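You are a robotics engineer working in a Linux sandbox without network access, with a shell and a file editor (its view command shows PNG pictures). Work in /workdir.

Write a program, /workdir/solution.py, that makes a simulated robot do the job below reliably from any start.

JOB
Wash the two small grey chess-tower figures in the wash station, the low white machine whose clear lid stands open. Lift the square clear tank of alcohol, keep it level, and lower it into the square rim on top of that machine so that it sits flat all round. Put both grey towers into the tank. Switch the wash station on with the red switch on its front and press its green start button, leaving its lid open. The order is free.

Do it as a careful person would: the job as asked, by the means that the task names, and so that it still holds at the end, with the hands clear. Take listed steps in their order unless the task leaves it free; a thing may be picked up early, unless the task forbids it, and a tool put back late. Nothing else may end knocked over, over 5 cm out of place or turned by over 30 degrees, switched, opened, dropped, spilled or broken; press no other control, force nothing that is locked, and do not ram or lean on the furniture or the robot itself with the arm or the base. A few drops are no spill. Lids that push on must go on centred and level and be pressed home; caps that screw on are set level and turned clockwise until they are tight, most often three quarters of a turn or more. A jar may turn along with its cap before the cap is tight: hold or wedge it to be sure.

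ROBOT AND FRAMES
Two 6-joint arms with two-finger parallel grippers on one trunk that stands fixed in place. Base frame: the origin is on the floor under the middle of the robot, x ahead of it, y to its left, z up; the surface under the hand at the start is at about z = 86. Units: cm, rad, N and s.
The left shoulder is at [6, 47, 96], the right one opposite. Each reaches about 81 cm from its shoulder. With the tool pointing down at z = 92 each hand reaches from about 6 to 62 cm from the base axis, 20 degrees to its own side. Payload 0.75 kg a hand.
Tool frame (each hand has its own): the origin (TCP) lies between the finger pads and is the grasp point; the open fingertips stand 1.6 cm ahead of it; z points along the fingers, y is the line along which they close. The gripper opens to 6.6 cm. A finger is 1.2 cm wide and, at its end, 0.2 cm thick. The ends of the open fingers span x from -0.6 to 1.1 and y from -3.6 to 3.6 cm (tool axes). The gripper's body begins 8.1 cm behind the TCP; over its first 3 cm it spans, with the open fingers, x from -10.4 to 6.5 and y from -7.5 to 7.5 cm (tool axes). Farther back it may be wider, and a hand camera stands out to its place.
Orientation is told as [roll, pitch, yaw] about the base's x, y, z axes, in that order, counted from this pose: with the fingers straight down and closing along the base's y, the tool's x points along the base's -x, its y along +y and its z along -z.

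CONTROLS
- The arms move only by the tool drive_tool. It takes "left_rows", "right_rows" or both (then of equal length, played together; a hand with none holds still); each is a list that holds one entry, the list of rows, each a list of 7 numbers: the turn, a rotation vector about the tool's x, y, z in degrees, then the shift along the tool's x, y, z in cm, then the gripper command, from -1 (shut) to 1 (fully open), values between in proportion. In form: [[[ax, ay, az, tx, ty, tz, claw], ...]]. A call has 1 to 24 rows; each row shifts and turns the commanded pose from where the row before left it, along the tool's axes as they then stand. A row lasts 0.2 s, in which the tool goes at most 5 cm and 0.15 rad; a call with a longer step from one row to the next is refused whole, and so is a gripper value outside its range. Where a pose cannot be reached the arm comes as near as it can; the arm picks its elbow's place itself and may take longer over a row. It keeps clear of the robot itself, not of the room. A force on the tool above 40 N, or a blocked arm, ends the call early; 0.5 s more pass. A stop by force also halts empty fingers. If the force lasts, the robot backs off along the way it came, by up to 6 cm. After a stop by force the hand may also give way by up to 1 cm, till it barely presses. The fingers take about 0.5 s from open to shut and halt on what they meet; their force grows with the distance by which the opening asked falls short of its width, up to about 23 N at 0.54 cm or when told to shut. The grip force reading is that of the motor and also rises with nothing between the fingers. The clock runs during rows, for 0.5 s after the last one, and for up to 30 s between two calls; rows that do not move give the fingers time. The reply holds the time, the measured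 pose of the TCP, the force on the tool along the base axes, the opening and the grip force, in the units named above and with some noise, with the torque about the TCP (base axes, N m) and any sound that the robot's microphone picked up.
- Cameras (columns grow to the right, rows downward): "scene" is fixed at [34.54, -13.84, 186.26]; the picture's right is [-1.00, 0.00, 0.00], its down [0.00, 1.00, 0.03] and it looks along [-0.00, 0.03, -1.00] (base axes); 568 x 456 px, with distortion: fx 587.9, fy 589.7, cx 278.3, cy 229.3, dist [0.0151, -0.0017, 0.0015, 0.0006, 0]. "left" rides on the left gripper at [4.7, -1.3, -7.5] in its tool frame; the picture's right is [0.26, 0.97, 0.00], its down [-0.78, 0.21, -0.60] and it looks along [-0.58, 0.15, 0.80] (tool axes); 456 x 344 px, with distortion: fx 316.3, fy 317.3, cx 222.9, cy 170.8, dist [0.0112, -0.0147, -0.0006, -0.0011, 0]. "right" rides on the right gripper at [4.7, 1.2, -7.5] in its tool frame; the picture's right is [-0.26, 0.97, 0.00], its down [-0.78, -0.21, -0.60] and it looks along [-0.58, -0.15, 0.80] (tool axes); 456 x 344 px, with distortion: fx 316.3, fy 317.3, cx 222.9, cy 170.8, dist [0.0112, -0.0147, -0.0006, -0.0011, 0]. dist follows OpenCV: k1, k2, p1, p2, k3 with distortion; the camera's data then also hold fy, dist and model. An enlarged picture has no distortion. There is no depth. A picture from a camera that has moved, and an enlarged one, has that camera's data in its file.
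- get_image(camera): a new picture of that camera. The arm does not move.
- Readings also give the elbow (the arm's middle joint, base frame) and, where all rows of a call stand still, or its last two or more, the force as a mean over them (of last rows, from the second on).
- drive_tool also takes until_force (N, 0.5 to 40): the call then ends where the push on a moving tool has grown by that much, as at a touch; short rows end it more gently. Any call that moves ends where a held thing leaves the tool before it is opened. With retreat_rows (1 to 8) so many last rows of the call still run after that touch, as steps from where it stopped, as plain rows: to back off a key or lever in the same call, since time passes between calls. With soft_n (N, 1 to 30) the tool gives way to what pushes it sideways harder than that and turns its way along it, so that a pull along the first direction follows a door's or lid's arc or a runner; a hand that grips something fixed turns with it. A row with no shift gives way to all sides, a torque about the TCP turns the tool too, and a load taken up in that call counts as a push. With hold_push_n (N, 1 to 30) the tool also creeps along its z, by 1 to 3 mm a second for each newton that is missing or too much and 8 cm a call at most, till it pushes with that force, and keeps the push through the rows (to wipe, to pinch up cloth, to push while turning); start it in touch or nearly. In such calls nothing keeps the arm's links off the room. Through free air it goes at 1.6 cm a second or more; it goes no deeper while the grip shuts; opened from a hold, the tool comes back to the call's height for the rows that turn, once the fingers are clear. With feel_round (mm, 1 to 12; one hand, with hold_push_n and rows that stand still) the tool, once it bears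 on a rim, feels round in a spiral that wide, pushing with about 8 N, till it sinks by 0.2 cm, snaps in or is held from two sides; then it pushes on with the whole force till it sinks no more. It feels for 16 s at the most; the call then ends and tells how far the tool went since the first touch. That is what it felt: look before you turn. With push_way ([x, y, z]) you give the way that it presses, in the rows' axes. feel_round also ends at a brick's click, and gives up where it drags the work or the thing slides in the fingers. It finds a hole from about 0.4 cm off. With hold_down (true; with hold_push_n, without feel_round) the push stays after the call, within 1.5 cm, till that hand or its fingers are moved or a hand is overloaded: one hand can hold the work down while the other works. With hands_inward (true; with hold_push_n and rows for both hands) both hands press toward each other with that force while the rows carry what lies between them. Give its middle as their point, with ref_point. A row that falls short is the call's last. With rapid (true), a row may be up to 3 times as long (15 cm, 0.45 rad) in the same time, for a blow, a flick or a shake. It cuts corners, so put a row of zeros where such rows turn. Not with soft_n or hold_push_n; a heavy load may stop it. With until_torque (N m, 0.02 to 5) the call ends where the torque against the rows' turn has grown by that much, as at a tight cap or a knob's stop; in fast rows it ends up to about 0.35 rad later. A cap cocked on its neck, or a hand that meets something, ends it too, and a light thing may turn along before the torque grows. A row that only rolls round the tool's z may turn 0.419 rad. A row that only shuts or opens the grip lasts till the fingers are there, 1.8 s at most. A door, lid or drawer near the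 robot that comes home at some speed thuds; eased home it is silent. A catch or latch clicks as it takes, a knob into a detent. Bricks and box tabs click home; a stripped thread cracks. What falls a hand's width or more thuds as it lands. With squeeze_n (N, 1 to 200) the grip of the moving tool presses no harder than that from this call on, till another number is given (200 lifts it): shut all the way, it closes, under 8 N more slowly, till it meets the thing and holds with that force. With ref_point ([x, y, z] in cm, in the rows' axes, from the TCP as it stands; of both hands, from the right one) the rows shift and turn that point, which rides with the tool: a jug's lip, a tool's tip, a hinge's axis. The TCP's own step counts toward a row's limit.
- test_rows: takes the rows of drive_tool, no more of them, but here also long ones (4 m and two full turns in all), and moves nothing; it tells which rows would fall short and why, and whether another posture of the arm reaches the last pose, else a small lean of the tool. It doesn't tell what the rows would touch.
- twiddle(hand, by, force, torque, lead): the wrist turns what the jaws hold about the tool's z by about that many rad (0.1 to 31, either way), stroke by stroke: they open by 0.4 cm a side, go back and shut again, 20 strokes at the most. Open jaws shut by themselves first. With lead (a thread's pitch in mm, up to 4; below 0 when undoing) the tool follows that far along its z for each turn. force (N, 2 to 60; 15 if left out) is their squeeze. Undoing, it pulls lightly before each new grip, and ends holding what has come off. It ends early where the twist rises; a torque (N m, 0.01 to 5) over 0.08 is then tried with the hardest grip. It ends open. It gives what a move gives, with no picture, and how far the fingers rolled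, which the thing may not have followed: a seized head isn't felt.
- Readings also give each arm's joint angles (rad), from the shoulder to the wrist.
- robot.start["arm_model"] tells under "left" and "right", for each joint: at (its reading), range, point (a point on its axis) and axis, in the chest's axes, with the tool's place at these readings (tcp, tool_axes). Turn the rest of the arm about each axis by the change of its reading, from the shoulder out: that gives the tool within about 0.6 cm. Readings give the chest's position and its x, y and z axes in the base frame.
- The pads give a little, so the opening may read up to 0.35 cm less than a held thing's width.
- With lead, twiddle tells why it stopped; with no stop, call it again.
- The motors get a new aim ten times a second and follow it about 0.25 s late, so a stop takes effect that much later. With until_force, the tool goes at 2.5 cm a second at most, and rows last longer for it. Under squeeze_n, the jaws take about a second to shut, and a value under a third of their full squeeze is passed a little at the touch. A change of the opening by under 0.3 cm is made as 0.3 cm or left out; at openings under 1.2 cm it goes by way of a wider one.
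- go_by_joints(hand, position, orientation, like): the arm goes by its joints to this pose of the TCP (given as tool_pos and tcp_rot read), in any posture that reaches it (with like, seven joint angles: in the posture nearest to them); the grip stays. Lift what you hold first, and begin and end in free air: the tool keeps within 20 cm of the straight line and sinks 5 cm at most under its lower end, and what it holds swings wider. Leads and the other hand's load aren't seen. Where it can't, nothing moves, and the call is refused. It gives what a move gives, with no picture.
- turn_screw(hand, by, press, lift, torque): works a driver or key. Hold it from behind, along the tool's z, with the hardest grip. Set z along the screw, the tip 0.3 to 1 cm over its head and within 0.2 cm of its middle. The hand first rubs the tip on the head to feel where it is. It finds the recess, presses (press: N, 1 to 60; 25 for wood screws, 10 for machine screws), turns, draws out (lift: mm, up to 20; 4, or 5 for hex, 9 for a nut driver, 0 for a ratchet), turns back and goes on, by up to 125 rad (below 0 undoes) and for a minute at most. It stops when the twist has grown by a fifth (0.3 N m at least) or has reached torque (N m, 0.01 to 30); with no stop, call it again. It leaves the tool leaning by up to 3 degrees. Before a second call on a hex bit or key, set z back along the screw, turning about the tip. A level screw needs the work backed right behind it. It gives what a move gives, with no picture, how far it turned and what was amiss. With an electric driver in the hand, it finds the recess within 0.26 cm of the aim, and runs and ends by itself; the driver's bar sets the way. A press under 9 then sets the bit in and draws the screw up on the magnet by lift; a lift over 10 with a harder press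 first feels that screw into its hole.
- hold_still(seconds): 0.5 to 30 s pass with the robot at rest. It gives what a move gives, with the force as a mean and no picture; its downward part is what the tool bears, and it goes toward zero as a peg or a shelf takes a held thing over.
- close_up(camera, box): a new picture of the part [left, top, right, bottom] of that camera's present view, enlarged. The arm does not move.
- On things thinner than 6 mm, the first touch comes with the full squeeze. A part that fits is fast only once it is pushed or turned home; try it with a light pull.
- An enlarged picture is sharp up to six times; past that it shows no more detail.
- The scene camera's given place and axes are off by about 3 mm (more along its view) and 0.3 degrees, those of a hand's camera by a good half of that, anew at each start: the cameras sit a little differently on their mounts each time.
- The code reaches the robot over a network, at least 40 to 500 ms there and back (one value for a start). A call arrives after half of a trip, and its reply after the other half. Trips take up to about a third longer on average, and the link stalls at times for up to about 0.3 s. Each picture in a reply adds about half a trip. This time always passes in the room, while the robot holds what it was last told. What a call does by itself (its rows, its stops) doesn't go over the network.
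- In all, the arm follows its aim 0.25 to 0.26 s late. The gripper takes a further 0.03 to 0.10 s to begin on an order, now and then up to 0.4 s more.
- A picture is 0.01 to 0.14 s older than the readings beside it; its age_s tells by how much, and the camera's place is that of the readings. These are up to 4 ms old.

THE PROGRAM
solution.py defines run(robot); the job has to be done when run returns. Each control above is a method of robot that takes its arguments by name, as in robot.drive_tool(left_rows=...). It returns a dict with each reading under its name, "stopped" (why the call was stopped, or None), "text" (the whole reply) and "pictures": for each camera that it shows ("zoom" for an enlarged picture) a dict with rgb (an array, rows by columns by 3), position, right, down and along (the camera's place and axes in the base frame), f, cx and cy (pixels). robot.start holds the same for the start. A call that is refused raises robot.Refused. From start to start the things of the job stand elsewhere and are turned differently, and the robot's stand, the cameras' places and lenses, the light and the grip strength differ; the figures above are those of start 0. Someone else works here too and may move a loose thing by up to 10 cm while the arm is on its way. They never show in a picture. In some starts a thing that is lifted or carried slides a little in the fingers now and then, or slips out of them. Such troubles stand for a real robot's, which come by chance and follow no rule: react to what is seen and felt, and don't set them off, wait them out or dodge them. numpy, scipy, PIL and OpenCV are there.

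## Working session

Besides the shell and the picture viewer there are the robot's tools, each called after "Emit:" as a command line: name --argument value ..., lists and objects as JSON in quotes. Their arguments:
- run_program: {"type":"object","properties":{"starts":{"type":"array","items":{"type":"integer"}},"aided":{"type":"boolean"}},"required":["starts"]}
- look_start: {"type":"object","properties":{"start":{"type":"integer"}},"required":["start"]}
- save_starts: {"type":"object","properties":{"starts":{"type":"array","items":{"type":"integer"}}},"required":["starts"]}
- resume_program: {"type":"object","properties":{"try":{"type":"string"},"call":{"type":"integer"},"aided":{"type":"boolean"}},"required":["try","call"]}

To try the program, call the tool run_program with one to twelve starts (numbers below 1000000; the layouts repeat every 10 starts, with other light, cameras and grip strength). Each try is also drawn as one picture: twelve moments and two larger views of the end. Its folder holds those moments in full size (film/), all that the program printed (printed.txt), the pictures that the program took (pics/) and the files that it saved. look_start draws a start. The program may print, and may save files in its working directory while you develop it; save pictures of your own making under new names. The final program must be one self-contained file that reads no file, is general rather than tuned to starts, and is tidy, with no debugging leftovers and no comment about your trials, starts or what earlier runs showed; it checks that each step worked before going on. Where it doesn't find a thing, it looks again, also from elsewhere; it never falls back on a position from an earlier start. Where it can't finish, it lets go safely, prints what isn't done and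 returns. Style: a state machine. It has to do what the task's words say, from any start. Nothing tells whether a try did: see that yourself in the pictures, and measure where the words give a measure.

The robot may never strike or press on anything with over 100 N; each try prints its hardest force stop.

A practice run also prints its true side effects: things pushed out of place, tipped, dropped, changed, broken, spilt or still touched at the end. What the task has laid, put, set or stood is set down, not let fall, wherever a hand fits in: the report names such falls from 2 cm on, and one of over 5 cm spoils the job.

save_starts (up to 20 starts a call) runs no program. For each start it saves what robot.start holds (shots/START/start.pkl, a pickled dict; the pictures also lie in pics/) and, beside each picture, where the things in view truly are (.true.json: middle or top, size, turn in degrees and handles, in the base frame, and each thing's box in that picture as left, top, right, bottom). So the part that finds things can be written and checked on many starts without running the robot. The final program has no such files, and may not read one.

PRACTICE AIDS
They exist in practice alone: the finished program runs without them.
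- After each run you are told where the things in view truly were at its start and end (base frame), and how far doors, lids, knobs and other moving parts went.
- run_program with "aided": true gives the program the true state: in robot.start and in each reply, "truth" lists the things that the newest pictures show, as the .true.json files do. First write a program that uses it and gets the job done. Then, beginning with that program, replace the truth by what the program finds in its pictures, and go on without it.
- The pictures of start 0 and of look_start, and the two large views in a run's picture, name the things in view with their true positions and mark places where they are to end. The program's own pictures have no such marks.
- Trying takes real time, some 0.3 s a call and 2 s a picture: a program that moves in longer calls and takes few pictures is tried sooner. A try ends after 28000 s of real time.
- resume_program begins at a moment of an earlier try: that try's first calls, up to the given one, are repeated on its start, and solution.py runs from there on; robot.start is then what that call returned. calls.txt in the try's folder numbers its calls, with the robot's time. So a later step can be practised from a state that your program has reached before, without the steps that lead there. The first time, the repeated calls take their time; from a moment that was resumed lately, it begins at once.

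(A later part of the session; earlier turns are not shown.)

```bash
cd /workdir/dev && cat p_scene.py p_tank.py p_panel.py p_plan.py
```

```text
# ---------------------------------------------------------------- finding things on the table

TOWER_PROFILE = [(0, 1.65), (0.6, 1.65), (1.3, 1.15), (3.7, 0.97), (3.85, 1.4), (4.55, 1.4), (4.6, 1.3), (5.25, 1.3)]
LYING = Pose((-2.4, 0, 1.65), about(Y, 93.5))
LIQUID_LEVEL, LIQUID_HALF = 7.15, 6.33
MACHINE_HALF = 10.3
PRINTER, CHAMBER = (Box(Pose(), (-MACHINE_HALF, -MACHINE_HALF, 0.5), (MACHINE_HALF, MACHINE_HALF, top)) for top in (30, 20))
REACHED_X, REACHED_Y = (15, 80), (-60, 60)


def ring(radius, z, count=32):
    angles = np.linspace(0, 2 * np.pi, count, endpoint=False)
    return np.c_[radius * np.cos(angles), radius * np.sin(angles), np.full(count, z)]


def square(half, z, count=7):
    """Points round a square."""
    side = np.c_[np.linspace(-half, half, count, endpoint=False), np.full(count, half), np.full(count, z)]
    return np.vstack(Pose(R=about(Z, np.arange(4) * 90))(side))


def places(xs, ys, z, yaws=(0,)):
    """Level poses on a grid."""
    x, y, yaw = grid(xs, ys, yaws).T
    return Pose(np.c_[x, y, np.full(len(x), z)], about(Z, yaw))


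def mean_at(view, image, poses, points, unseen):
    """For each pose: the mean of image over the points; those out of sight count as unseen."""
    pixels = view.pixels((view.pose.inv() @ poses)(points))
    return np.where(view.sees(pixels), view.sample(image, pixels), unseen).mean(-1)


def peaks(points, mark, least, apart, most):
    """The points with the highest marks, the best first, that lie well apart."""
    found, mark = [], mark.copy()
    while mark.max() > least and len(found) < most:
        found.append(points[mark.argmax()])
        mark[np.linalg.norm(points - found[-1], axis=1) < apart] = 0
    return found


def warmth(view, sigma=0.8):
    """How much redder than blue: high on wood, low on all that is grey or white."""
    soft = blurred(view.rgb, sigma)
    return np.log((soft[..., 0] + 8) / (soft[..., 2] + 8))


def on_wood(view, warm):
    """A function that gives an image's usual value on the bare table."""
    pixels = view.project(places(np.arange(*REACHED_X), np.arange(*REACHED_Y), TABLE).p)
    pixels = pixels[view.sees(pixels)]
    values, light = view.sample(warm, pixels), view.sample(view.rgb[..., 1], pixels)
    pixels = pixels[(values > 0.3) & (values < 0.9) & (light > np.percentile(light, 40))]
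    return lambda image: np.median(view.sample(image, pixels))


def spot_station(view):
    """Roughly: the white square of the station's size."""
    blue = blurred(view.rgb[..., 2], 1.0)
    white = np.clip(blue / np.percentile(blue, 98), 0.5, 0.85)
    poses = places(np.arange(*REACHED_X, 1.5), np.arange(*REACHED_Y, 1.5), TABLE + BODY_HEIGHT, np.arange(-45, 45, 9))
    inside = np.vstack([square(9, -0.3, 6), square(4, 0, 2)])
    mark = mean_at(view, white, poses, inside, 0.65) - mean_at(view, white, poses, square(12.5, -2, 6), 0.6)
    return poses[mark.argmax()]


def table_front(view, station):
    """The x, in the station's frame, at which the bright table top ends."""
    xs = np.arange(-45, -12, 0.5)
    pixels = view.project(station(places(xs, np.arange(-30, 31), -BODY_HEIGHT).p)).reshape(len(xs), -1, 2)
    light, seen = np.log(view.sample(blurred(view.rgb[..., 0], 1.0), pixels) + 12), view.sees(pixels)
    rise = np.clip(light[3:] - light[:-3], -0.5, 0.5) * (seen[3:] & seen[:-3])
    return xs[np.flatnonzero(rise.mean(1) > 0.6 * rise.mean(1).max())[-1]] + 0.5


def find_machines(view, station, front):
    """Boxes round the dark machines to both sides of the station: the red printer, the amber curing chamber."""
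    wood = on_wood(view, warmth(view, 1.5))
    r, g, b = (level - wood(level) for level in np.log(blurred(view.rgb, 1.0) + 8).transpose(2, 0, 1))
    red, amber = (r - g > 0.35) & (g - b < 0.3), g - b > 0.55
    dark = np.float32((g < -0.6) | amber)
    boxes = []
    for side in (1, -1):
        poses = station @ places(np.arange(front + MACHINE_HALF + 4, 16, 2), side * np.arange(22, 71, 2), -BODY_HEIGHT)
        mark = mean_at(view, 3 * dark - 2, poses, CHAMBER.skin(4), 0)
        pose = poses[mark.argmax()]
        if mark.max() > 0.04:
            shape = PRINTER if mean_at(view, np.float32(red) - amber, pose, CHAMBER.skin(0.5), 0) > 0.003 else CHAMBER
            sight = Sight(view, -dark, lambda eye: outline([shape.skin(1)], eye, 120), 0.8)
            for reach, step, span in ((12, 1, 6), (1.5, 0.25, 2)):
                poses = pose @ places(*[np.arange(-reach, reach + 0.1, step)] * 2, 0)
                pose = poses[sight.contrast(pose, poses, span, 0).argmax()]
            boxes.append(Box(pose, shape.low - 0.4, shape.high + 0.4))
    return boxes


def grey_on_bright(view, soft):
    """An image in which grey things are dark, both against wood and against white."""
    return warmth(view, soft) + 0.4 * np.log(blurred(view.rgb[..., 1], soft) + 8)


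def tank_outline(eye):
    """The liquid's edge, or the foot of a wall that faces the eye."""
    edges = Edges()
    for out in SIDES:
        facing = eye @ out > TANK_HALF + 0.5 * eye[2]
        middle = out * TANK_HALF if facing else out * LIQUID_HALF + Z * LIQUID_LEVEL
        edges.line(middle, np.cross(Z, out) * (LIQUID_HALF - 0.7), out)
    return edges


def spot_tank(view, station, front):
    """Roughly: the grey square of the tank's size on the table."""
    warm, light = warmth(view, 1.5), blurred(view.rgb[..., 1], 1.5)
    light /= np.percentile(light, 98)
    grey = np.clip((on_wood(view, warm)(warm) - warm) / 0.25, 0, 1) * (light > 0.2) * (light < 0.8)
    poses = station @ places(np.arange(front + 4, 25), np.arange(-50, 51), -BODY_HEIGHT, np.arange(-45, 45, 15))
    poses = poses[np.abs(station.inv()(poses.p)[:, :2]).max(1) > BODY_HALF + TANK_HALF - 1]
    inside = np.vstack([square(5.2, LIQUID_LEVEL, 4), square(2.5, LIQUID_LEVEL, 2)])
    mark = mean_at(view, grey, poses, inside, 0.4) - 0.7 * mean_at(view, grey, poses, square(8, LIQUID_LEVEL, 5), 0.3)
    return poses[mark.argmax()] if mark.max() > 0.35 else None


def fit_tank(view, guess, spread, pivot):
    """The tank on the table, by its liquid's grey against the wood."""
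    cm = view.scale_at(guess(LIQUID_LEVEL * Z))
    soft = max(0.8, 0.06 * cm)
    image = grey_on_bright(view, soft)
    return best_fit([Sight(view, image, tank_outline, 0.25)], [Sight(view, image, tank_outline, 0.015 / soft)],
                    guess, spread, pivot, cm * np.array([1.6, 0.9, 0.5, 0.3]), cm * np.array([0.6, 0.4, 0.4]), 0.85, 2)


def towers_in_tank(view, tank):
    """Their feet. A tower is a solid grey patch among the wires, between which the wood shows."""
    cm = view.scale_at(tank(LIQUID_LEVEL * Z))
    disc = cv2.getStructuringElement(cv2.MORPH_ELLIPSE, (int(1.9 * cm) | 1,) * 2)
    solid = cv2.dilate(warmth(view, max(0.8, 0.1 * cm)), disc)
    points = tank(grid(*[np.arange(-5, 5.1, 0.25)] * 2, (6.5,)))
    warm = view.sample(solid, view.project(points))
    return [point - (6.5 - TANK_GRID) * Z for point in peaks(points, np.percentile(warm, 65) - warm, 0.1, 3.9, 2)]


def tower_outline(eye):
    return outline([np.vstack([ring(r, z) for z, r in np.linspace(low, high, 4)])
                    for low, high in zip(TOWER_PROFILE, TOWER_PROFILE[1:])], eye)


def spot_towers(view, station, front):
    """Roughly, the likeliest first: the middles of small grey things on the table."""
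    warm, light = warmth(view, 1.0), blurred(view.rgb[..., 1], 1.0)
    wood = on_wood(view, warm)
    grey = np.clip((wood(warm) - warm) / 0.35, 0, 1) * (light < 1.25 * wood(light))
    xs, ys = np.arange(front + 1, 20, 0.5), np.arange(-45, 45, 0.5)
    poses = station @ places(xs, ys, 2.2 - BODY_HEIGHT)
    inside = np.vstack([ring(1.0, 0, 8), ring(0.4, 0, 4)])
    mark = mean_at(view, grey, poses, inside, 0) - mean_at(view, grey, poses, ring(3.4, 0, 16), 0.1)
    return peaks(poses.p, mark, 0.45, 3.2, 5)


def fit_tower(view, guess, spread):
    cm = view.scale_at(guess.p)
    soft = max(1.0, 0.04 * cm)
    image = warmth(view, soft)
    return best_fit([Sight(view, image, tower_outline, 0.25)], [Sight(view, image, tower_outline, 0.03 / soft)], guess,
                    spread, guess(2.5 * Z), cm * np.array([1.0, 0.5, 0.25, 0.12]), cm * np.array([0.25, 0.17, 0.17]), 0.75, 2)


def tower_at(view, spot):
    """The fit of a tower near the spot, standing or lying, or None where the outline is not a tower's."""
    place = Pose([*spot[:2], TABLE])
    fit = fit_tower(view, place, spread_of(0.7, 0.01, 0.01, 0.01))
    if fit.share < 0.85:
        lying = [fit_tower(view, place @ Pose(R=about(Z, yaw)) @ LYING, spread_of(0.7, 0.01, 0.01, 15))
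                 for yaw in range(0, 360, 45)]
        fit = max([fit] + lying, key=lambda fit: fit.share)
    return fit if fit.share > 0.6 else None


def sight_tower(view, tower):
    """The tower's pose in a near view of a hand's camera, or None."""
    fit = fit_tower(view, tower, spread_of(1.0, 0.5, 1.5, 0.01 if tower.tilt < 45 else 8))
    if fit.share < 0.5 or fit.visible.sum() < 30:
        return None
    axes = about(Z, np.degrees(fit.pose.minus(tower)[5]) * (tower.tilt > 45)) @ tower.R
    return Pose(fit.pose(3.5 * Z) - 3.5 * axes[:, 2], axes)


def changed_area(before, after, tank):
    """How many cm2 round the tank have turned from wood to grey, or back, between two views of the same camera."""
    pixels = before.project(tank(grid(*[np.arange(-9.5, 9.6, 0.5)] * 2, (LIQUID_LEVEL,))))
    for view in (before, after):
        hide_black(view)
    change = np.abs(before.sample(warmth(before, 2.0) - warmth(after, 2.0), pixels))
    return 0.25 * ((change > 0.18) & before.sees(pixels) & after.sees(pixels)).sum()


# ---------------------------------------------------------------- the tank over the rim

TANK_ROUND = 0.67
FULL_LEVEL = 7.35       # of the liquid, with the towers in it


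def on_liquid(pose):
    """The level frame in which the liquid's surface keeps its place."""
    return Pose(pose(LIQUID_LEVEL * Z) - LIQUID_LEVEL * Z, about(Z, pose.yaw))


def far_liquid_edges(eye):
    edges = Edges()
    for out in SIDES:
        if eye @ out < 0:
            edges.line(out * LIQUID_HALF + Z * FULL_LEVEL, np.cross(Z, out) * (LIQUID_HALF - 0.7), Z, 16)
    return edges


def tank_feet(eye):
    """The lower edges of the walls that face the eye."""
    edges = Edges()
    for out in SIDES:
        if eye @ out > TANK_HALF + 2:
            edges.line(out * TANK_HALF, np.cross(Z, out) * (TANK_HALF - 0.8), -Z)
    return edges


def tank_uprights(eye):
    """The rounded upright edges that bound the tank's outline."""
    edges = Edges()
    for side in (1, -1):
        axes = square(TANK_HALF - TANK_ROUND, 3.6, 1)
        outs = side * unit(np.cross(Z, axes - eye))
        k = ((axes * outs).sum(1)).argmax()
        edges.line(axes[k] + TANK_ROUND * outs[k], 3.2 * Z, outs[k], 30)
    return edges


def hide_black(view):
    light = blurred(view.rgb.max(2), 0.7)
    view.free &= cv2.erode(np.uint8(light > 0.22 * np.percentile(light, 98)), np.ones((3, 3)))


def unlike_tank(view, tank):
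    """From 0 where the picture has the filled tank's grey to 1 where it differs."""
    pixels = view.project(tank(grid(*[np.linspace(-5, 5, 7)] * 2, (4, 5.5, 7))))
    pixels = pixels[view.sees(pixels)]
    light, warm = np.log(blurred(view.rgb[..., 1], 0.8) + 8), warmth(view, 1.0)
    light, warm = (image - np.median(view.sample(image, pixels)) for image in (light, warm))
    return np.clip(np.hypot(light / 0.45, warm / 0.22), 0.3, 1)


def fit_tank_over_rim(view, guess, spread):
    light = np.log(blurred(view.rgb.mean(2), 0.6) + 8)
    grey, unlike = grey_on_bright(view, 0.8), unlike_tank(view, guess)
    rough = [Sight(view, unlike, tank_uprights, 0.5), Sight(view, unlike, far_liquid_edges, 0.5, on_liquid)]
    fine = [Sight(view, light, tank_feet, 0.025), Sight(view, grey, tank_uprights, 0.03),
            Sight(view, grey, far_liquid_edges, 0.03, on_liquid)]
    return best_fit(rough, fine, guess, spread, guess(5 * Z), (12, 7, 4, 2.5), (5, 4, 3, 3), 0.85)


def sight_tank_over_rim(view, station, guess, spread):
    """The tank's pose, measured against the station in the same picture, or None."""
    screen = Box(station.inv() @ guess, TANK.low, TANK.high)
    fit = fit_station(view, station, spread_of(0.25, 0.25, 0.6, 0.6), view.pose.p, 0.5, screen)
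    if fit.share < 0.6:
        return None
    view.pose = station @ fit.pose.inv() @ view.pose
    hide_black(view)
    for side in (90, 180):
        view.hide(Box(station @ Pose(R=about(Z, side)), (RIM_IN, -RIM_OUT, 0), (RIM_OUT, RIM_OUT, RIM_HEIGHT)).corners())
    fit = fit_tank_over_rim(view, guess, spread)
    return fit.pose if fit.share > 0.45 else None


# ---------------------------------------------------------------- the station's controls

PANEL_BOTTOM = -4.4
SWITCH_OFF, SWITCH_TRAVEL = np.array([-11.6, 8.4, -2.9]), 1.4
BUTTON_FACE, BUTTON_RADIUS = np.array([-11.5, -7.9, -2.9]), 1.0
DISPLAY = Box(Pose(), (-PANEL_FRONT, -5.5, -4.2), (-PANEL_FRONT, 4.2, -1.5))
RED, GREEN = 0, 1


def panel_edges(eye):
    """Where the dark front panel meets the white body."""
    edges = Edges().line(-X * PANEL_FRONT + Z * PANEL_TOP, Y * (PANEL_HALF - 0.4), Z, 40)
    for side in (Y, -Y):
        edges.line(-X * PANEL_FRONT + side * PANEL_HALF + Z * (PANEL_TOP - 1.4), 1.1 * Z, side, 10)
    return edges


def faint_front_edges(eye):
    """The panel's foot, and the far edge of the rim's top."""
    edges = Edges().line(-X * PANEL_FRONT + Z * PANEL_BOTTOM, Y * (PANEL_HALF - 0.4), -Z, 40)
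    return edges.line(-X * RIM_IN + Z * RIM_HEIGHT, Y * (RIM_IN - 0.5), -Z, 30)


def button_outline(eye):
    return outline([Pose(BUTTON_FACE, about(Y, 90))(np.vstack([ring(BUTTON_RADIUS, 0), ring(BUTTON_RADIUS, 0.7)]))], eye, 30)


def tint(view, channel):
    """How much one colour channel outweighs the others."""
    soft = np.log(blurred(view.rgb, 0.8) + 12)
    return soft[..., channel] - np.delete(soft, channel, 2).max(2)


def fit_panel(view, guess, spread, pivot):
    light = np.log(blurred(view.rgb.mean(2), 0.7) + 12)
    green = -tint(view, GREEN)
    rough = [Sight(view, light, panel_edges, 1.0), Sight(view, green, button_outline, 0.8)]
    fine = [Sight(view, light, panel_edges, 0.1), Sight(view, light, faint_front_edges, 0.03),
            Sight(view, green, button_outline, 0.04)]
    return best_fit(rough, fine, guess, spread, pivot, (14, 8, 4, 2.5), (6, 4, 3, 3), 0.85)


def on_front(view, station, image, x, ys, zs):
    """The (y, z) of those points of an upright plane at the station's front at which image is set."""
    points = grid((x,), np.arange(*ys, 0.05), np.arange(*zs, 0.05))
    return points[view.sample(np.float32(image) * view.free, view.project(station(points))) > 0.5, 1:]


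def switch_slid(view, station):
    """How far the red switch stands from OFF, or None where it is not seen."""
    red = on_front(view, station, tint(view, RED) > 0.55, SWITCH_OFF[0], (5, 10.5), (-4.2, -1.5))
    return SWITCH_OFF[1] - np.median(red[:, 0]) if len(red) > 150 else None


def lettering(view, station):
    """The height of the letters that the display shows, 0 where it is dark."""
    r, _, b = blurred(view.rgb, 0.8).transpose(2, 0, 1)
    lit = on_front(view, station, (b > 80) & (b > r + 15), *DISPLAY.low[:1], *zip(DISPLAY.low[1:], DISPLAY.high[1:]))
    return np.ptp(np.percentile(lit[:, 1], (4, 96))) if len(lit) > 200 else 0.0


# ---------------------------------------------------------------- choosing grasps

TOWER_HOVER, TANK_HOVER = Pose((1.7, 0, -5.5)), Pose((0, 0, -8))
ROUND_TOWER, OFF_TOWER, ROUND_WALL = 5.4, 3.8, 2.8      # openings of the fingers
WALL_GRIP = (0, 6.35, 6.5)
CARRY_HEIGHT = 5.5                                      # of the tank's bottom above the seat
DROOP = 7.3                                             # degrees by which the tank sinks in the fingers


def leaning(heading, lean, bank=0):
    """Tool axes with the fingers pointing lean degrees off straight down toward heading, and banked sideways."""
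    return about(Z, heading) @ about(X, bank) @ about(Y, -lean) @ DOWN


def comfort(arm, poses, gap, ignore=(), slack_wanted=7):
    """A mark for each pose: 0 where the arm is at ease and clear of the room, below -10 where it will not do."""
    q = arm.posture(poses)
    slack, leeway = arm.chain.slack(poses.nudged(-arm.drift.at(q))), arm.chain.leeway(q)
    mark = -0.2 * np.maximum(slack_wanted - slack, 0) ** 2 - 20 * np.maximum(0.15 - leeway, 0) - 0.3 * np.abs(q[..., 3])
    usable = (slack > 2.5) & (leeway > 0.05)
    clearance = np.zeros(usable.shape)
    clearance[usable] = arm.clearance(q[usable], gap, ignore) if usable.any() else 0
    return mark - 2 * np.maximum(2.2 - clearance, 0) ** 2 - 100 * ~usable


def best_of(mark, what):
    if mark.max() < -10:
        raise Trouble(f"no way to {what}")
    return mark.argmax()


class Pick:
    """The best grasp of a tower that stands or lies, among these leans and banks of the hand."""

    def __init__(self, arm, tower, leans, banks):
        if tower.tilt < 45:
            heading, lean, bank = grid(np.arange(-180, 180, 10), leans, banks).T
            poses = Pose(tower(4.5 * Z), leaning(heading, lean, bank))
        else:
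            along = np.degrees(np.arctan2(tower.R[1, 2], tower.R[0, 2]))
            heading, lean, bank = grid(along + grid((0, 180), (-12, 0, 12)).sum(1), np.clip(leans, -10, 30), (0,)).T
            poses = Pose(tower(2.5 * Z), leaning(heading, lean)) @ Pose(-0.7 * Z)
        mark = np.minimum(comfort(arm, poses, ROUND_TOWER, ["table", "target"]),
                          comfort(arm, poses @ TOWER_HOVER, FULL_GAP, ["target"]))
        mark -= 0.02 * np.abs(lean - 5) + 0.06 * np.abs(bank) + 3 * np.abs(poses.R[:, :, 1] @ tower.R[:, 2]) * (tower.tilt > 45)
        k = mark.argmax()
        self.arm, self.mark, self.pose, self.lean, self.bank = arm, mark[k], poses[k], lean[k], bank[k]
        self.height = self.pose.p[2] - TABLE

    def over(self, spots, headings, reliefs):
        """Tool poses that set the tower on the spots, tipped by the reliefs at the most, and a mark for that."""
        k, heading, relief = grid(np.arange(len(spots)), headings, reliefs).T
        poses = Pose(spots[k.astype(int)] + self.height * Z, leaning(heading, self.lean + relief, self.bank / 2))
        return poses, -0.06 * np.abs(relief)


def plan_relay(pick, taker, station, front):
    """Where the tower goes on the table, so that the other arm can take it."""
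    spots = station(grid(np.arange(front + 3, -BODY_HALF - 4.5, 1.5), np.arange(-12, 21, 2), (-BODY_HEIGHT,)))
    poses, mark = pick.over(spots, np.arange(-110, 1, 15), (-8, 0, 8))
    heading = np.degrees(np.arctan2(*(poses.p - taker.chain.shoulder)[:, 1::-1].T))
    mark += comfort(pick.arm, poses, ROUND_TOWER, ["table"])
    mark += 2 * comfort(taker, Pose(poses.p, leaning(heading, 10)), FULL_GAP, ["table"])
    return poses[best_of(mark, "pass the tower on")]


def plan_dunk(pick, tank):
    """Where the tower goes in the tank: on the wire grid, away from the side walls by which the tank is lifted."""
    spots = tank(grid((2.8, 2.3, -2.3, -2.8), (0,), (TANK_GRID + 0.3,)))
    poses, mark = pick.over(spots, tank.yaw + np.array([0, -15, 15]), (-16, -8, 0, 8))
    mark += np.minimum(comfort(pick.arm, poses, OFF_TOWER), comfort(pick.arm, poses.shifted(10 * Z), OFF_TOWER))
    return poses[best_of(mark + 0.02 * (poses.p - tank.p) @ tank.R[:, 0], "reach into the tank")]


def plan_wall_grip(arm, tank, station):
    """The tool's pose in the tank's frame, and the tank's pose on the seat."""
    wall, way, lean, quarter = grid(np.arange(4) * 90, (0, 180), (10, 16, 23, 30), np.arange(4) * 90).T
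    grips = Pose(R=about(Z, wall)) @ Pose(WALL_GRIP, leaning(way, lean))
    seats = station @ Pose(R=about(Z, quarter))
    first, last = tank @ grips, seats @ grips
    swing = wrapped(seats.yaw - tank.yaw, 360)
    mark = np.min([comfort(arm, poses, gap, ["tank"], slack) for poses, gap, slack in (
        (first, ROUND_WALL, 9), (first @ TANK_HOVER, FULL_GAP, 6), (first.shifted(12 * Z), 0, 9),
        (last, ROUND_WALL, 9), (last.shifted(CARRY_HEIGHT * Z), 0, 9))], 0)
    unwinds = np.abs(arm.posture(last)[:, 5] - arm.posture(first)[:, 5]) > 2.6
    k = best_of(mark - 0.04 * np.abs(lean - 16) - 0.004 * np.abs(swing) - 20 * unwinds, "carry the tank to the seat")
    return grips[k], seats[k]


def plan_carry(room, start, end):
    """The tank's poses from start to end, bowed toward the robot where the lid or a machine is near."""
    s = np.linspace(0, 1, 37)[:, None]
    move = end.minus(start)
    ways = [start.nudged(move * s - bow * np.sin(np.pi * s) * np.r_[X, 0, 0, 0]) for bow in (0, 2, 4, 7)]
    spare = [min(room.distance(way(TANK.skin(2))).min(), 2.0) for way in ways]
    return ways[np.argmax(spare)]
```

```bash
cd /workdir/dev && cat p_job.py
```

```text
# ---------------------------------------------------------------- the job

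ATTEMPTS = 4
PARKED = {"left": Pose((20, 36, 112), leaning(-35, 10)), "right": Pose((20, -36, 112), leaning(35, 10))}
LOOKOUTS = {"left": ((22, 15, 125), (45, 5, 86)), "right": ((22, -15, 125), (45, -18, 86))}
STATION_LOOKS = {"left": ((-25, 24, 20), (0, 0, 4), (200, 210)), "right": ((-20, -14, 21), (-2, 0, 0), (225, 170))}
AT_PANEL = leaning(0, 40)
PANEL_HOVER = Pose((1, 0, -7))


def round_about(point, half):
    return Box(Pose(point), [-half] * 3, [half] * 3).corners()


class Job:
    """The state machine. A state is a method that returns the next state; Trouble leads to recover."""

    def __init__(self, robot):
        self.robot, self.room = robot, Room()
        self.arms = self.left, self.right = [Arm(robot, side, self.room) for side in ("left", "right")]
        self.overview = View(robot.start["pictures"]["scene"])
        self.parts = {"the wash station is not found": self.orient,
                      "the towers are not both in the tank": self.survey_towers,
                      "the tank does not sit in the rim": self.survey_tank,
                      "the station is not switched on": self.switch_on,
                      "the start button is not pressed": self.press_start}
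        self.part, self.done, self.failures = None, set(), Counter()
        self.station = self.front = self.tank = None
        self.pick, self.relayed, self.dunked, self.lost = None, False, 0, 0
        self.hold = self.seat = self.rest_gap = None

    def run(self):
        state = self.choose
        while state:
            try:
                state = state()
            except (Trouble, self.robot.Refused) as trouble:
                print(f"{state.__name__}: {trouble}")
                self.failures[self.part] += 1
                state = self.finish if state == self.recover else self.recover

    # -------- states that steer

    def choose(self):
        for self.part, state in self.parts.items():
            if self.part not in self.done:
                if self.failures[self.part] < ATTEMPTS:
                    return state
                if state in (self.orient, self.switch_on):
                    break
        return self.finish

    def succeed(self):
        self.done.add(self.part)
        return self.choose

    def recover(self):
        """Puts back what a hand holds and clears the hands."""
        if self.pick:
            self.set_tower_down(self.pick.pose, 4, ROUND_TOWER)
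        if self.hold:
            self.put_tank_back()
        self.park()
        return self.choose

    def finish(self):
        for arm in self.arms:
            try:
                if len(arm.load):
                    arm.push(-Z * (self.room.height_above(arm.pose(arm.load)) + 0.3), 0.5)
                    self.let_go(arm, ROUND_WALL if self.hold else OFF_TOWER, -8 * arm.pose.R[:, 2])
                self.park(arm)
            except (Trouble, self.robot.Refused) as trouble:
                print(f"finish: {trouble}")
        undone = [part for part in self.parts if part not in self.done]
        print("Not done: " + "; ".join(undone) + "." if undone else "The job is done.")

    # -------- looking

    def park(self, *arms):
        for arm in arms or self.arms:
            if arm.miss(PARKED[arm.side]) > 5:
                if arm.clearance(arm.q) < 1.5:
                    arm.back_off(6)
                arm.opening = FULL_GAP
                arm.travel(PARKED[arm.side])

    def overhead(self, points=None):
        view = photo(self.robot, "scene", None if points is None else self.overview.box_round(points))
        for arm in self.arms:
            arm.hide(view)
        if points is None:
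            self.overview = view
        return view

    def lookouts(self):
        """Ways to picture the table: twice from above, then from each hand."""
        self.park()
        yield from [self.overhead] * 2
        for arm in self.arms:
            arm.travel(arm.looking(*np.array(LOOKOUTS[arm.side], float)))
            yield arm.look
            self.park(arm)

    def find(self, finder, what):
        for look in self.lookouts():
            if finder(look):
                return self.park()
        raise Trouble(f"{what} not in sight")

    def find_station(self, view):
        for guess in [self.station, None] if self.station else [None]:
            guess = guess or spot_station(view)
            fit = fit_station(view, guess, spread_of(1, 0.01, 0.01, 4), guess.p, view.scale_at(guess.p) / 20)
            if fit.share > 0.6 and fit.visible.sum() > 50:
                self.station = fit.pose
                self.room.things.update(station=station_boxes(fit.pose), lid=lid_boxes(fit.pose))
                return True
        return False

    def find_furniture(self, look):
        view = look()
        if not self.find_station(view):
            return False
        self.front = table_front(view, self.station)
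        self.room.things["machines"] = [box for body in find_machines(view, self.station, self.front)
                                        for box in machine_boxes(body)]
        return True

    def find_tank(self, look, view=None):
        """The tank on the table, and the towers in it."""
        view = view or look()
        self.find_station(view)
        self.room.hide(view, "station", "machines")
        guess = spot_tank(view, self.station, self.front)
        if guess is None:
            return False
        close = look(round_about(guess(5 * Z), 9))
        fit = fit_tank(close, guess, spread_of(1, 0.01, 0.01, 6), guess.p)
        if fit.share < 0.55 or fit.visible.sum() < 50:
            return False
        self.place_tank(Pose(fit.pose.p, about(Z, wrapped(fit.pose.yaw, 90))))
        inside = towers_in_tank(close, self.tank)[:self.dunked + self.lost]
        self.room.things["washing"] = [Box(Pose(foot), TOWER.low, TOWER.high) for foot in inside]
        return True

    def place_tank(self, pose):
        self.tank = pose
        self.room.things["tank"] = tank_boxes(pose)

    def find_towers(self, look):
        """Tells whether both towers are accounted for, on the table or in the tank."""
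        view = look()
        if not self.find_tank(look, view):
            return False
        missing = 2 - max(len(self.room.things["washing"]), self.dunked)
        view.hide(self.tank(TANK.corners()))
        self.towers = []
        for spot in spot_towers(view, self.station, self.front):
            close = look(round_about(spot, 4.5))
            self.room.hide(close, "station", "machines", "tank")
            fit = tower_at(close, spot)
            if fit and all(np.linalg.norm(fit.pose(2.5 * Z) - other(2.5 * Z)) > 2 for other in self.towers):
                self.towers.append(fit.pose)
        self.room.things["target"] = []
        self.room.things["towers"] = [Box(tower, TOWER.low, TOWER.high) for tower in self.towers]
        return len(self.towers) > 0 or missing == 0

    def calibrate(self, arm):
        """Learns the arm's drift from a look at the station."""
        eye, target, pixel = STATION_LOOKS[arm.side]
        for shift in (0 * Z, 2 * Z - 2 * X):
            arm.travel(arm.looking(self.station(eye + shift), self.station(target), pixel))
            fit = fit_station(arm.look(), self.station, spread_of(0.8, 0.8, 3.5, 3.5), arm.pose.p)
            if fit.share > 0.8 and fit.visible.sum() > 80:
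                return arm.learn(self.station, fit)
        raise Trouble(f"the {arm.side} camera does not make out the station")

    def hover_over_tower(self, arm, hover):
        """Brings the tool to hover, in the tower's frame, and takes the tower's pose as the hand sees it there."""
        arm.travel(self.tower @ hover)
        for _ in range(3):
            arm.reach(self.tower @ hover, 0.4)
            seen = sight_tower(arm.look(), self.tower)
            if seen is None:
                raise Trouble("the tower is not where it was")
            moved, self.tower = np.linalg.norm(seen.p - self.tower.p), seen
            if moved < 1.5:
                return
        raise Trouble("the tower does not stay in place")

    def hover_over_tank(self, hover):
        """Brings the right tool to hover, and checks that the tank still stands where it was found."""
        self.right.travel(hover)
        self.right.reach(hover, 0.3)
        if changed_area(self.overview, self.overhead(), self.tank) > 12:
            raise Trouble("the tank is not where it was")

    # -------- finding the way about

    def orient(self):
        self.find(self.find_furniture, "the wash station is")
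        self.find(self.find_towers, "the tank or the towers are")
        for arm in self.arms:
            self.calibrate(arm)
            self.park(arm)
        return self.succeed()

    # -------- the towers

    def survey_towers(self):
        self.find(self.find_towers, "the tank or a tower is")
        if not self.towers:
            return self.succeed()
        self.towers.sort(key=lambda tower: np.linalg.norm(tower.p - self.right.chain.shoulder))
        self.tower = self.towers.pop(self.failures[self.part] // 2 % len(self.towers))
        self.room.things["target"] = [Box(self.tower, TOWER.low, TOWER.high)]
        self.room.things["towers"] = [Box(tower, TOWER.low, TOWER.high) for tower in self.towers]
        return self.fetch_tower

    def fetch_tower(self):
        pick = Pick(self.right, self.tower, (0, 10, 18), (0,))
        if pick.mark < (-8 if self.relayed else -1.5):
            other = Pick(self.left, self.tower, np.arange(-10, 51, 10), np.arange(-20, 21, 10))
            pick = (pick, other)[best_of(np.array([pick.mark, other.mark + 2]), "take the tower")]
        arm, grasp = pick.arm, self.tower.inv() @ pick.pose
        self.hover_over_tower(arm, grasp @ TOWER_HOVER)
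        pick.pose = self.tower @ grasp
        arm.opening = ROUND_TOWER
        if not arm.reach(pick.pose):
            raise Trouble("the fingers do not get round the tower")
        arm.set_fingers(0)
        self.pick, arm.load = pick, arm.pose.inv()(self.tower(TOWER.corners()))
        self.room.things["target"] = []
        self.check_tower()
        arm.push(6 * Z)
        self.check_tower()
        return self.dunk_tower if arm is self.right else self.relay_tower

    def holds_tower(self):
        return 1.4 < self.pick.arm.gap < 3.4

    def check_tower(self):
        if not self.holds_tower():
            raise Trouble("the tower is not in the fingers")

    def set_tower_down(self, pose, height, opening):
        """Tells whether the tower was still in the fingers when it stood."""
        arm = self.pick.arm
        if self.holds_tower() and arm.miss(pose) > height + 1.5:
            arm.travel(pose.shifted(height * Z))
        if self.holds_tower():
            arm.reach(pose.shifted(height * Z), 0.4)
            arm.reach(pose, 0.25, step=0.7)
        held = self.holds_tower()
        self.lost += not held
        self.pick = None
        self.let_go(arm, opening, max(height, 6) * Z)
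        return held

    def let_go(self, arm, opening, way_out):
        arm.set_fingers(opening)
        arm.load = NOTHING
        arm.push(way_out)

    def relay_tower(self):
        """The left hand stands the tower where the right one can take it."""
        self.failures[self.part] += self.relayed
        self.relayed = True
        self.set_tower_down(plan_relay(self.pick, self.right, self.station, self.front), 4, ROUND_TOWER)
        return self.survey_towers

    def dunk_tower(self):
        dunk = plan_dunk(self.pick, self.tank)
        self.hover_over_tank(dunk.shifted(10 * Z))
        if not self.set_tower_down(dunk, 10, OFF_TOWER):
            raise Trouble("the tower left the fingers early")
        self.dunked, self.relayed = self.dunked + 1, False
        return self.survey_towers

    # -------- the tank

    def survey_tank(self):
        self.find(self.find_tank, "the tank is")
        self.calibrate(self.left)
        return self.grip_tank

    def grip_tank(self):
        arm = self.right
        grip, self.seat = plan_wall_grip(arm, self.tank, self.station)
        arm.opening = FULL_GAP
        self.hover_over_tank(self.tank @ grip @ TANK_HOVER)
        return self.pinch_wall(grip)

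    def pinch_wall(self, grip):
        arm = self.right
        arm.opening = ROUND_WALL
        if not arm.reach(self.tank @ grip):
            raise Trouble("the fingers do not get round the tank's wall")
        arm.set_fingers(0)
        if not 0.12 < arm.gap < 0.45:
            self.let_go(arm, ROUND_WALL, -8 * arm.pose.R[:, 2])
            raise Trouble("the tank's wall is not between the fingers")
        held = arm.pose.inv() @ self.tank
        self.droop = Pose(R=about(X, DROOP * np.sign(held.p[1])))
        self.hold, self.rest_gap = self.droop @ held, arm.gap
        self.room.things.update(tank=[], washing=[])
        arm.load = self.hold(TANK.corners())
        return self.lift_tank

    def carried(self):
        return self.right.pose @ self.hold

    def move_tank(self, pose, within, tries, step):
        self.right.reach(pose @ self.hold.inv(), within, tries, step=step, degrees=1.0)

    def lift_tank(self):
        top = self.seat.p[2] + CARRY_HEIGHT - self.tank.p[2]
        for height, tries, step in ((4, 1, 0.3), ((4 + top) / 2, 1, 0.6), (top, 3, 0.6)):
            self.move_tank(self.tank.shifted(height * Z), 0.5, tries, step)
            if not 0.12 < self.right.gap < self.rest_gap + 0.17:
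                raise Trouble("the tank slid in the fingers")
        return self.carry_tank

    def carry(self, end):
        arm = self.right
        way = plan_carry(self.room, self.carried(), end) @ self.hold.inv()
        way = way.nudged(-arm.drift.at(arm.posture(way)))
        if not arm.drive(list(way[1:].nudged(arm.aim.minus(way[0])))) or arm.gap < 0.12:
            raise Trouble("the tank did not get to its place")

    def carry_tank(self):
        self.carry(self.seat.shifted(CARRY_HEIGHT * Z))
        self.move_tank(self.seat.shifted(CARRY_HEIGHT * Z), 0.5, 2, 0.6)
        return self.seat_tank

    def watch_tank(self, guess, spread):
        """The tank's pose over the rim, as the left hand's camera sees it."""
        for widen in (1, 2):
            view = self.left.look(self.station(grid((-9.5, 9.5), (-9.5, 9.5), (0, guess.p[2] - self.station.p[2] + 9))))
            seen = sight_tank_over_rim(view, self.station, guess, widen * spread)
            if seen:
                return seen
        raise Trouble("the tank is not seen over the rim")

    def measure_hold(self, spread):
        self.hold = self.right.pose.inv() @ self.watch_tank(self.carried(), spread)
        self.right.load = self.hold(TANK.corners())

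    def seated(self, tank):
        off = self.seat.inv() @ tank
        return np.abs(off.p[:2]).max() < 0.55 and off.p[2] < 0.4 and off.tilt < 3.5

    def seat_tank(self):
        """Dips the far corner into the rim, feels for the rim with it, and lets the tank down."""
        arm, axes = self.right, self.station.R
        self.measure_hold(spread_of(0.7, 1.2, 2.5, 2.5))
        for _ in range(3):
            ready = self.seat.nudged(np.r_[axes @ (-0.4, -0.4, 2.6), axes @ np.radians([-2.7, 2.7, 0])])
            self.move_tank(ready, 0.25, 4, 0.5)
            self.measure_hold(spread_of(0.4, 0.4, 1.5, 1.5))
            self.move_tank(ready, 0.15, 4, 0.3)
            self.move_tank(ready.shifted(-1.65 * Z), 0.15, 3, 0.2)
            arm.push(axes @ (0.7, 0.7, 0), 0.15)
            self.rest_tank(self.seat)
            if self.seated(self.watch_tank(self.seat, spread_of(0.4, 0.5, 2, 1.5))):
                return self.release_tank
            self.move_tank(self.carried().shifted(3 * Z), 0.5, 1, 0.3)
        raise Trouble("the tank does not go into the rim")

    def rest_tank(self, place):
        """Lowers the command to where the hand stands when the place bears the tank."""
        arm = self.right
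        rest = (place @ self.hold.inv() @ self.droop).nudged(-arm.drift.at(arm.q))
        arm.push(rest.minus(arm.aim) * [0, 0, 1, 1, 1, 1], 0.25, 1.0)

    def let_tank_go(self, place):
        self.hold = None
        self.let_go(self.right, ROUND_WALL, -8 * self.right.pose.R[:, 2])
        self.place_tank(place)

    def put_tank_back(self):
        if self.right.gap > 0.12:
            if np.linalg.norm((self.carried().p - self.tank.p)[:2]) > 3:
                height = self.seat.p[2] + CARRY_HEIGHT
                self.move_tank(self.carried().shifted((height - self.carried().p[2]) * Z), 0.5, 2, 0.5)
                self.carry(self.tank.shifted((height - self.tank.p[2]) * Z))
            self.move_tank(self.tank.shifted(2 * Z), 0.4, 2, 0.5)
            self.rest_tank(self.tank.shifted(0.7 * Z))
        self.let_tank_go(self.tank)

    def release_tank(self):
        self.let_tank_go(self.seat)
        self.park(self.right)
        seen = self.watch_tank(self.seat, spread_of(0.4, 0.5, 2, 1.5))
        if not self.seated(seen):
            raise Trouble("the tank sits on the rim's edge")
        self.park()
        return self.succeed()

    # -------- the controls

    def sight_panel(self, spread):
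        view = self.right.look()
        fit = fit_panel(view, self.station, spread, self.right.pose.p)
        if fit.share < 0.55 or fit.visible.sum() < 35:
            raise Trouble("the front panel is not made out")
        return view, fit

    def read_panel(self):
        """How far the switch is slid, and the height of the display's letters."""
        self.right.opening = FULL_GAP
        self.right.travel(self.right.looking(self.station((-32, 0, 10)), self.station((-PANEL_FRONT, 0, -2.9)), (210, 68)))
        view, fit = self.sight_panel(spread_of(1.0, 1.0, 3, 3))
        self.right.learn(self.station, fit)
        return switch_slid(view, fit.pose), lettering(view, fit.pose)

    def face(self, place):
        """Brings the TCP near this place of the station, and returns the station's pose as seen from there."""
        hover = self.station @ Pose(place, AT_PANEL) @ PANEL_HOVER
        self.right.travel(hover)
        self.right.reach(hover, 0.4)
        return self.sight_panel(spread_of(0.35, 0.35, 0.8, 0.8))[1].pose

    def switch_on(self):
        """Slides the switch with the inner face of an open finger."""
        arm = self.right
        self.park(self.left)
        slid, letters = self.read_panel()
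        if not letters:
            place = SWITCH_OFF + (-1.1, 2.35 - FULL_GAP / 2, 0.9)
            panel = self.face(place)
            stroke = [panel @ Pose(place - y * Y, AT_PANEL) for y in np.linspace(0, 3.6 + 0.3 * self.failures[self.part], 7)]
            if not (arm.reach(stroke[0]) and arm.reach(stroke[2])):
                raise Trouble("the finger does not get beside the switch")
            for pose in stroke[3:] + stroke[4:5]:
                arm.reach(pose, 0.1, 1, step=0.2)
            arm.back_off(7)
            slid, letters = self.read_panel()
        if not letters or (slid or 0) < SWITCH_TRAVEL - 0.5:
            raise Trouble("the switch is not at ON")
        self.letters = letters
        return self.succeed()

    def press_start(self):
        """Presses the button with the shut fingertips until it clicks."""
        arm = self.right
        place = BUTTON_FACE + (-2.6, 0, 0.85)
        arm.opening = FULL_GAP
        panel = self.face(place)
        start = panel @ Pose(place, AT_PANEL)
        arm.set_fingers(0)
        if not arm.reach(start):
            raise Trouble("the fingers do not get before the button")
        clicked = False
        for _ in range(12):
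            moving = arm.push(0.4 * panel.R[:, 0], 0.15)
            clicked = "click" in arm.heard
            if clicked or not moving or panel.inv()(arm.pose.p)[0] > place[0] + 2.6:
                break
        arm.reach(start, 0.5, 1)
        arm.back_off(7)
        _, letters = self.read_panel()
        if not clicked and not 0 < letters < 0.85 * self.letters:
            raise Trouble("the button gave no answer")
        return self.succeed()


def run(robot):
    Job(robot).run()
```

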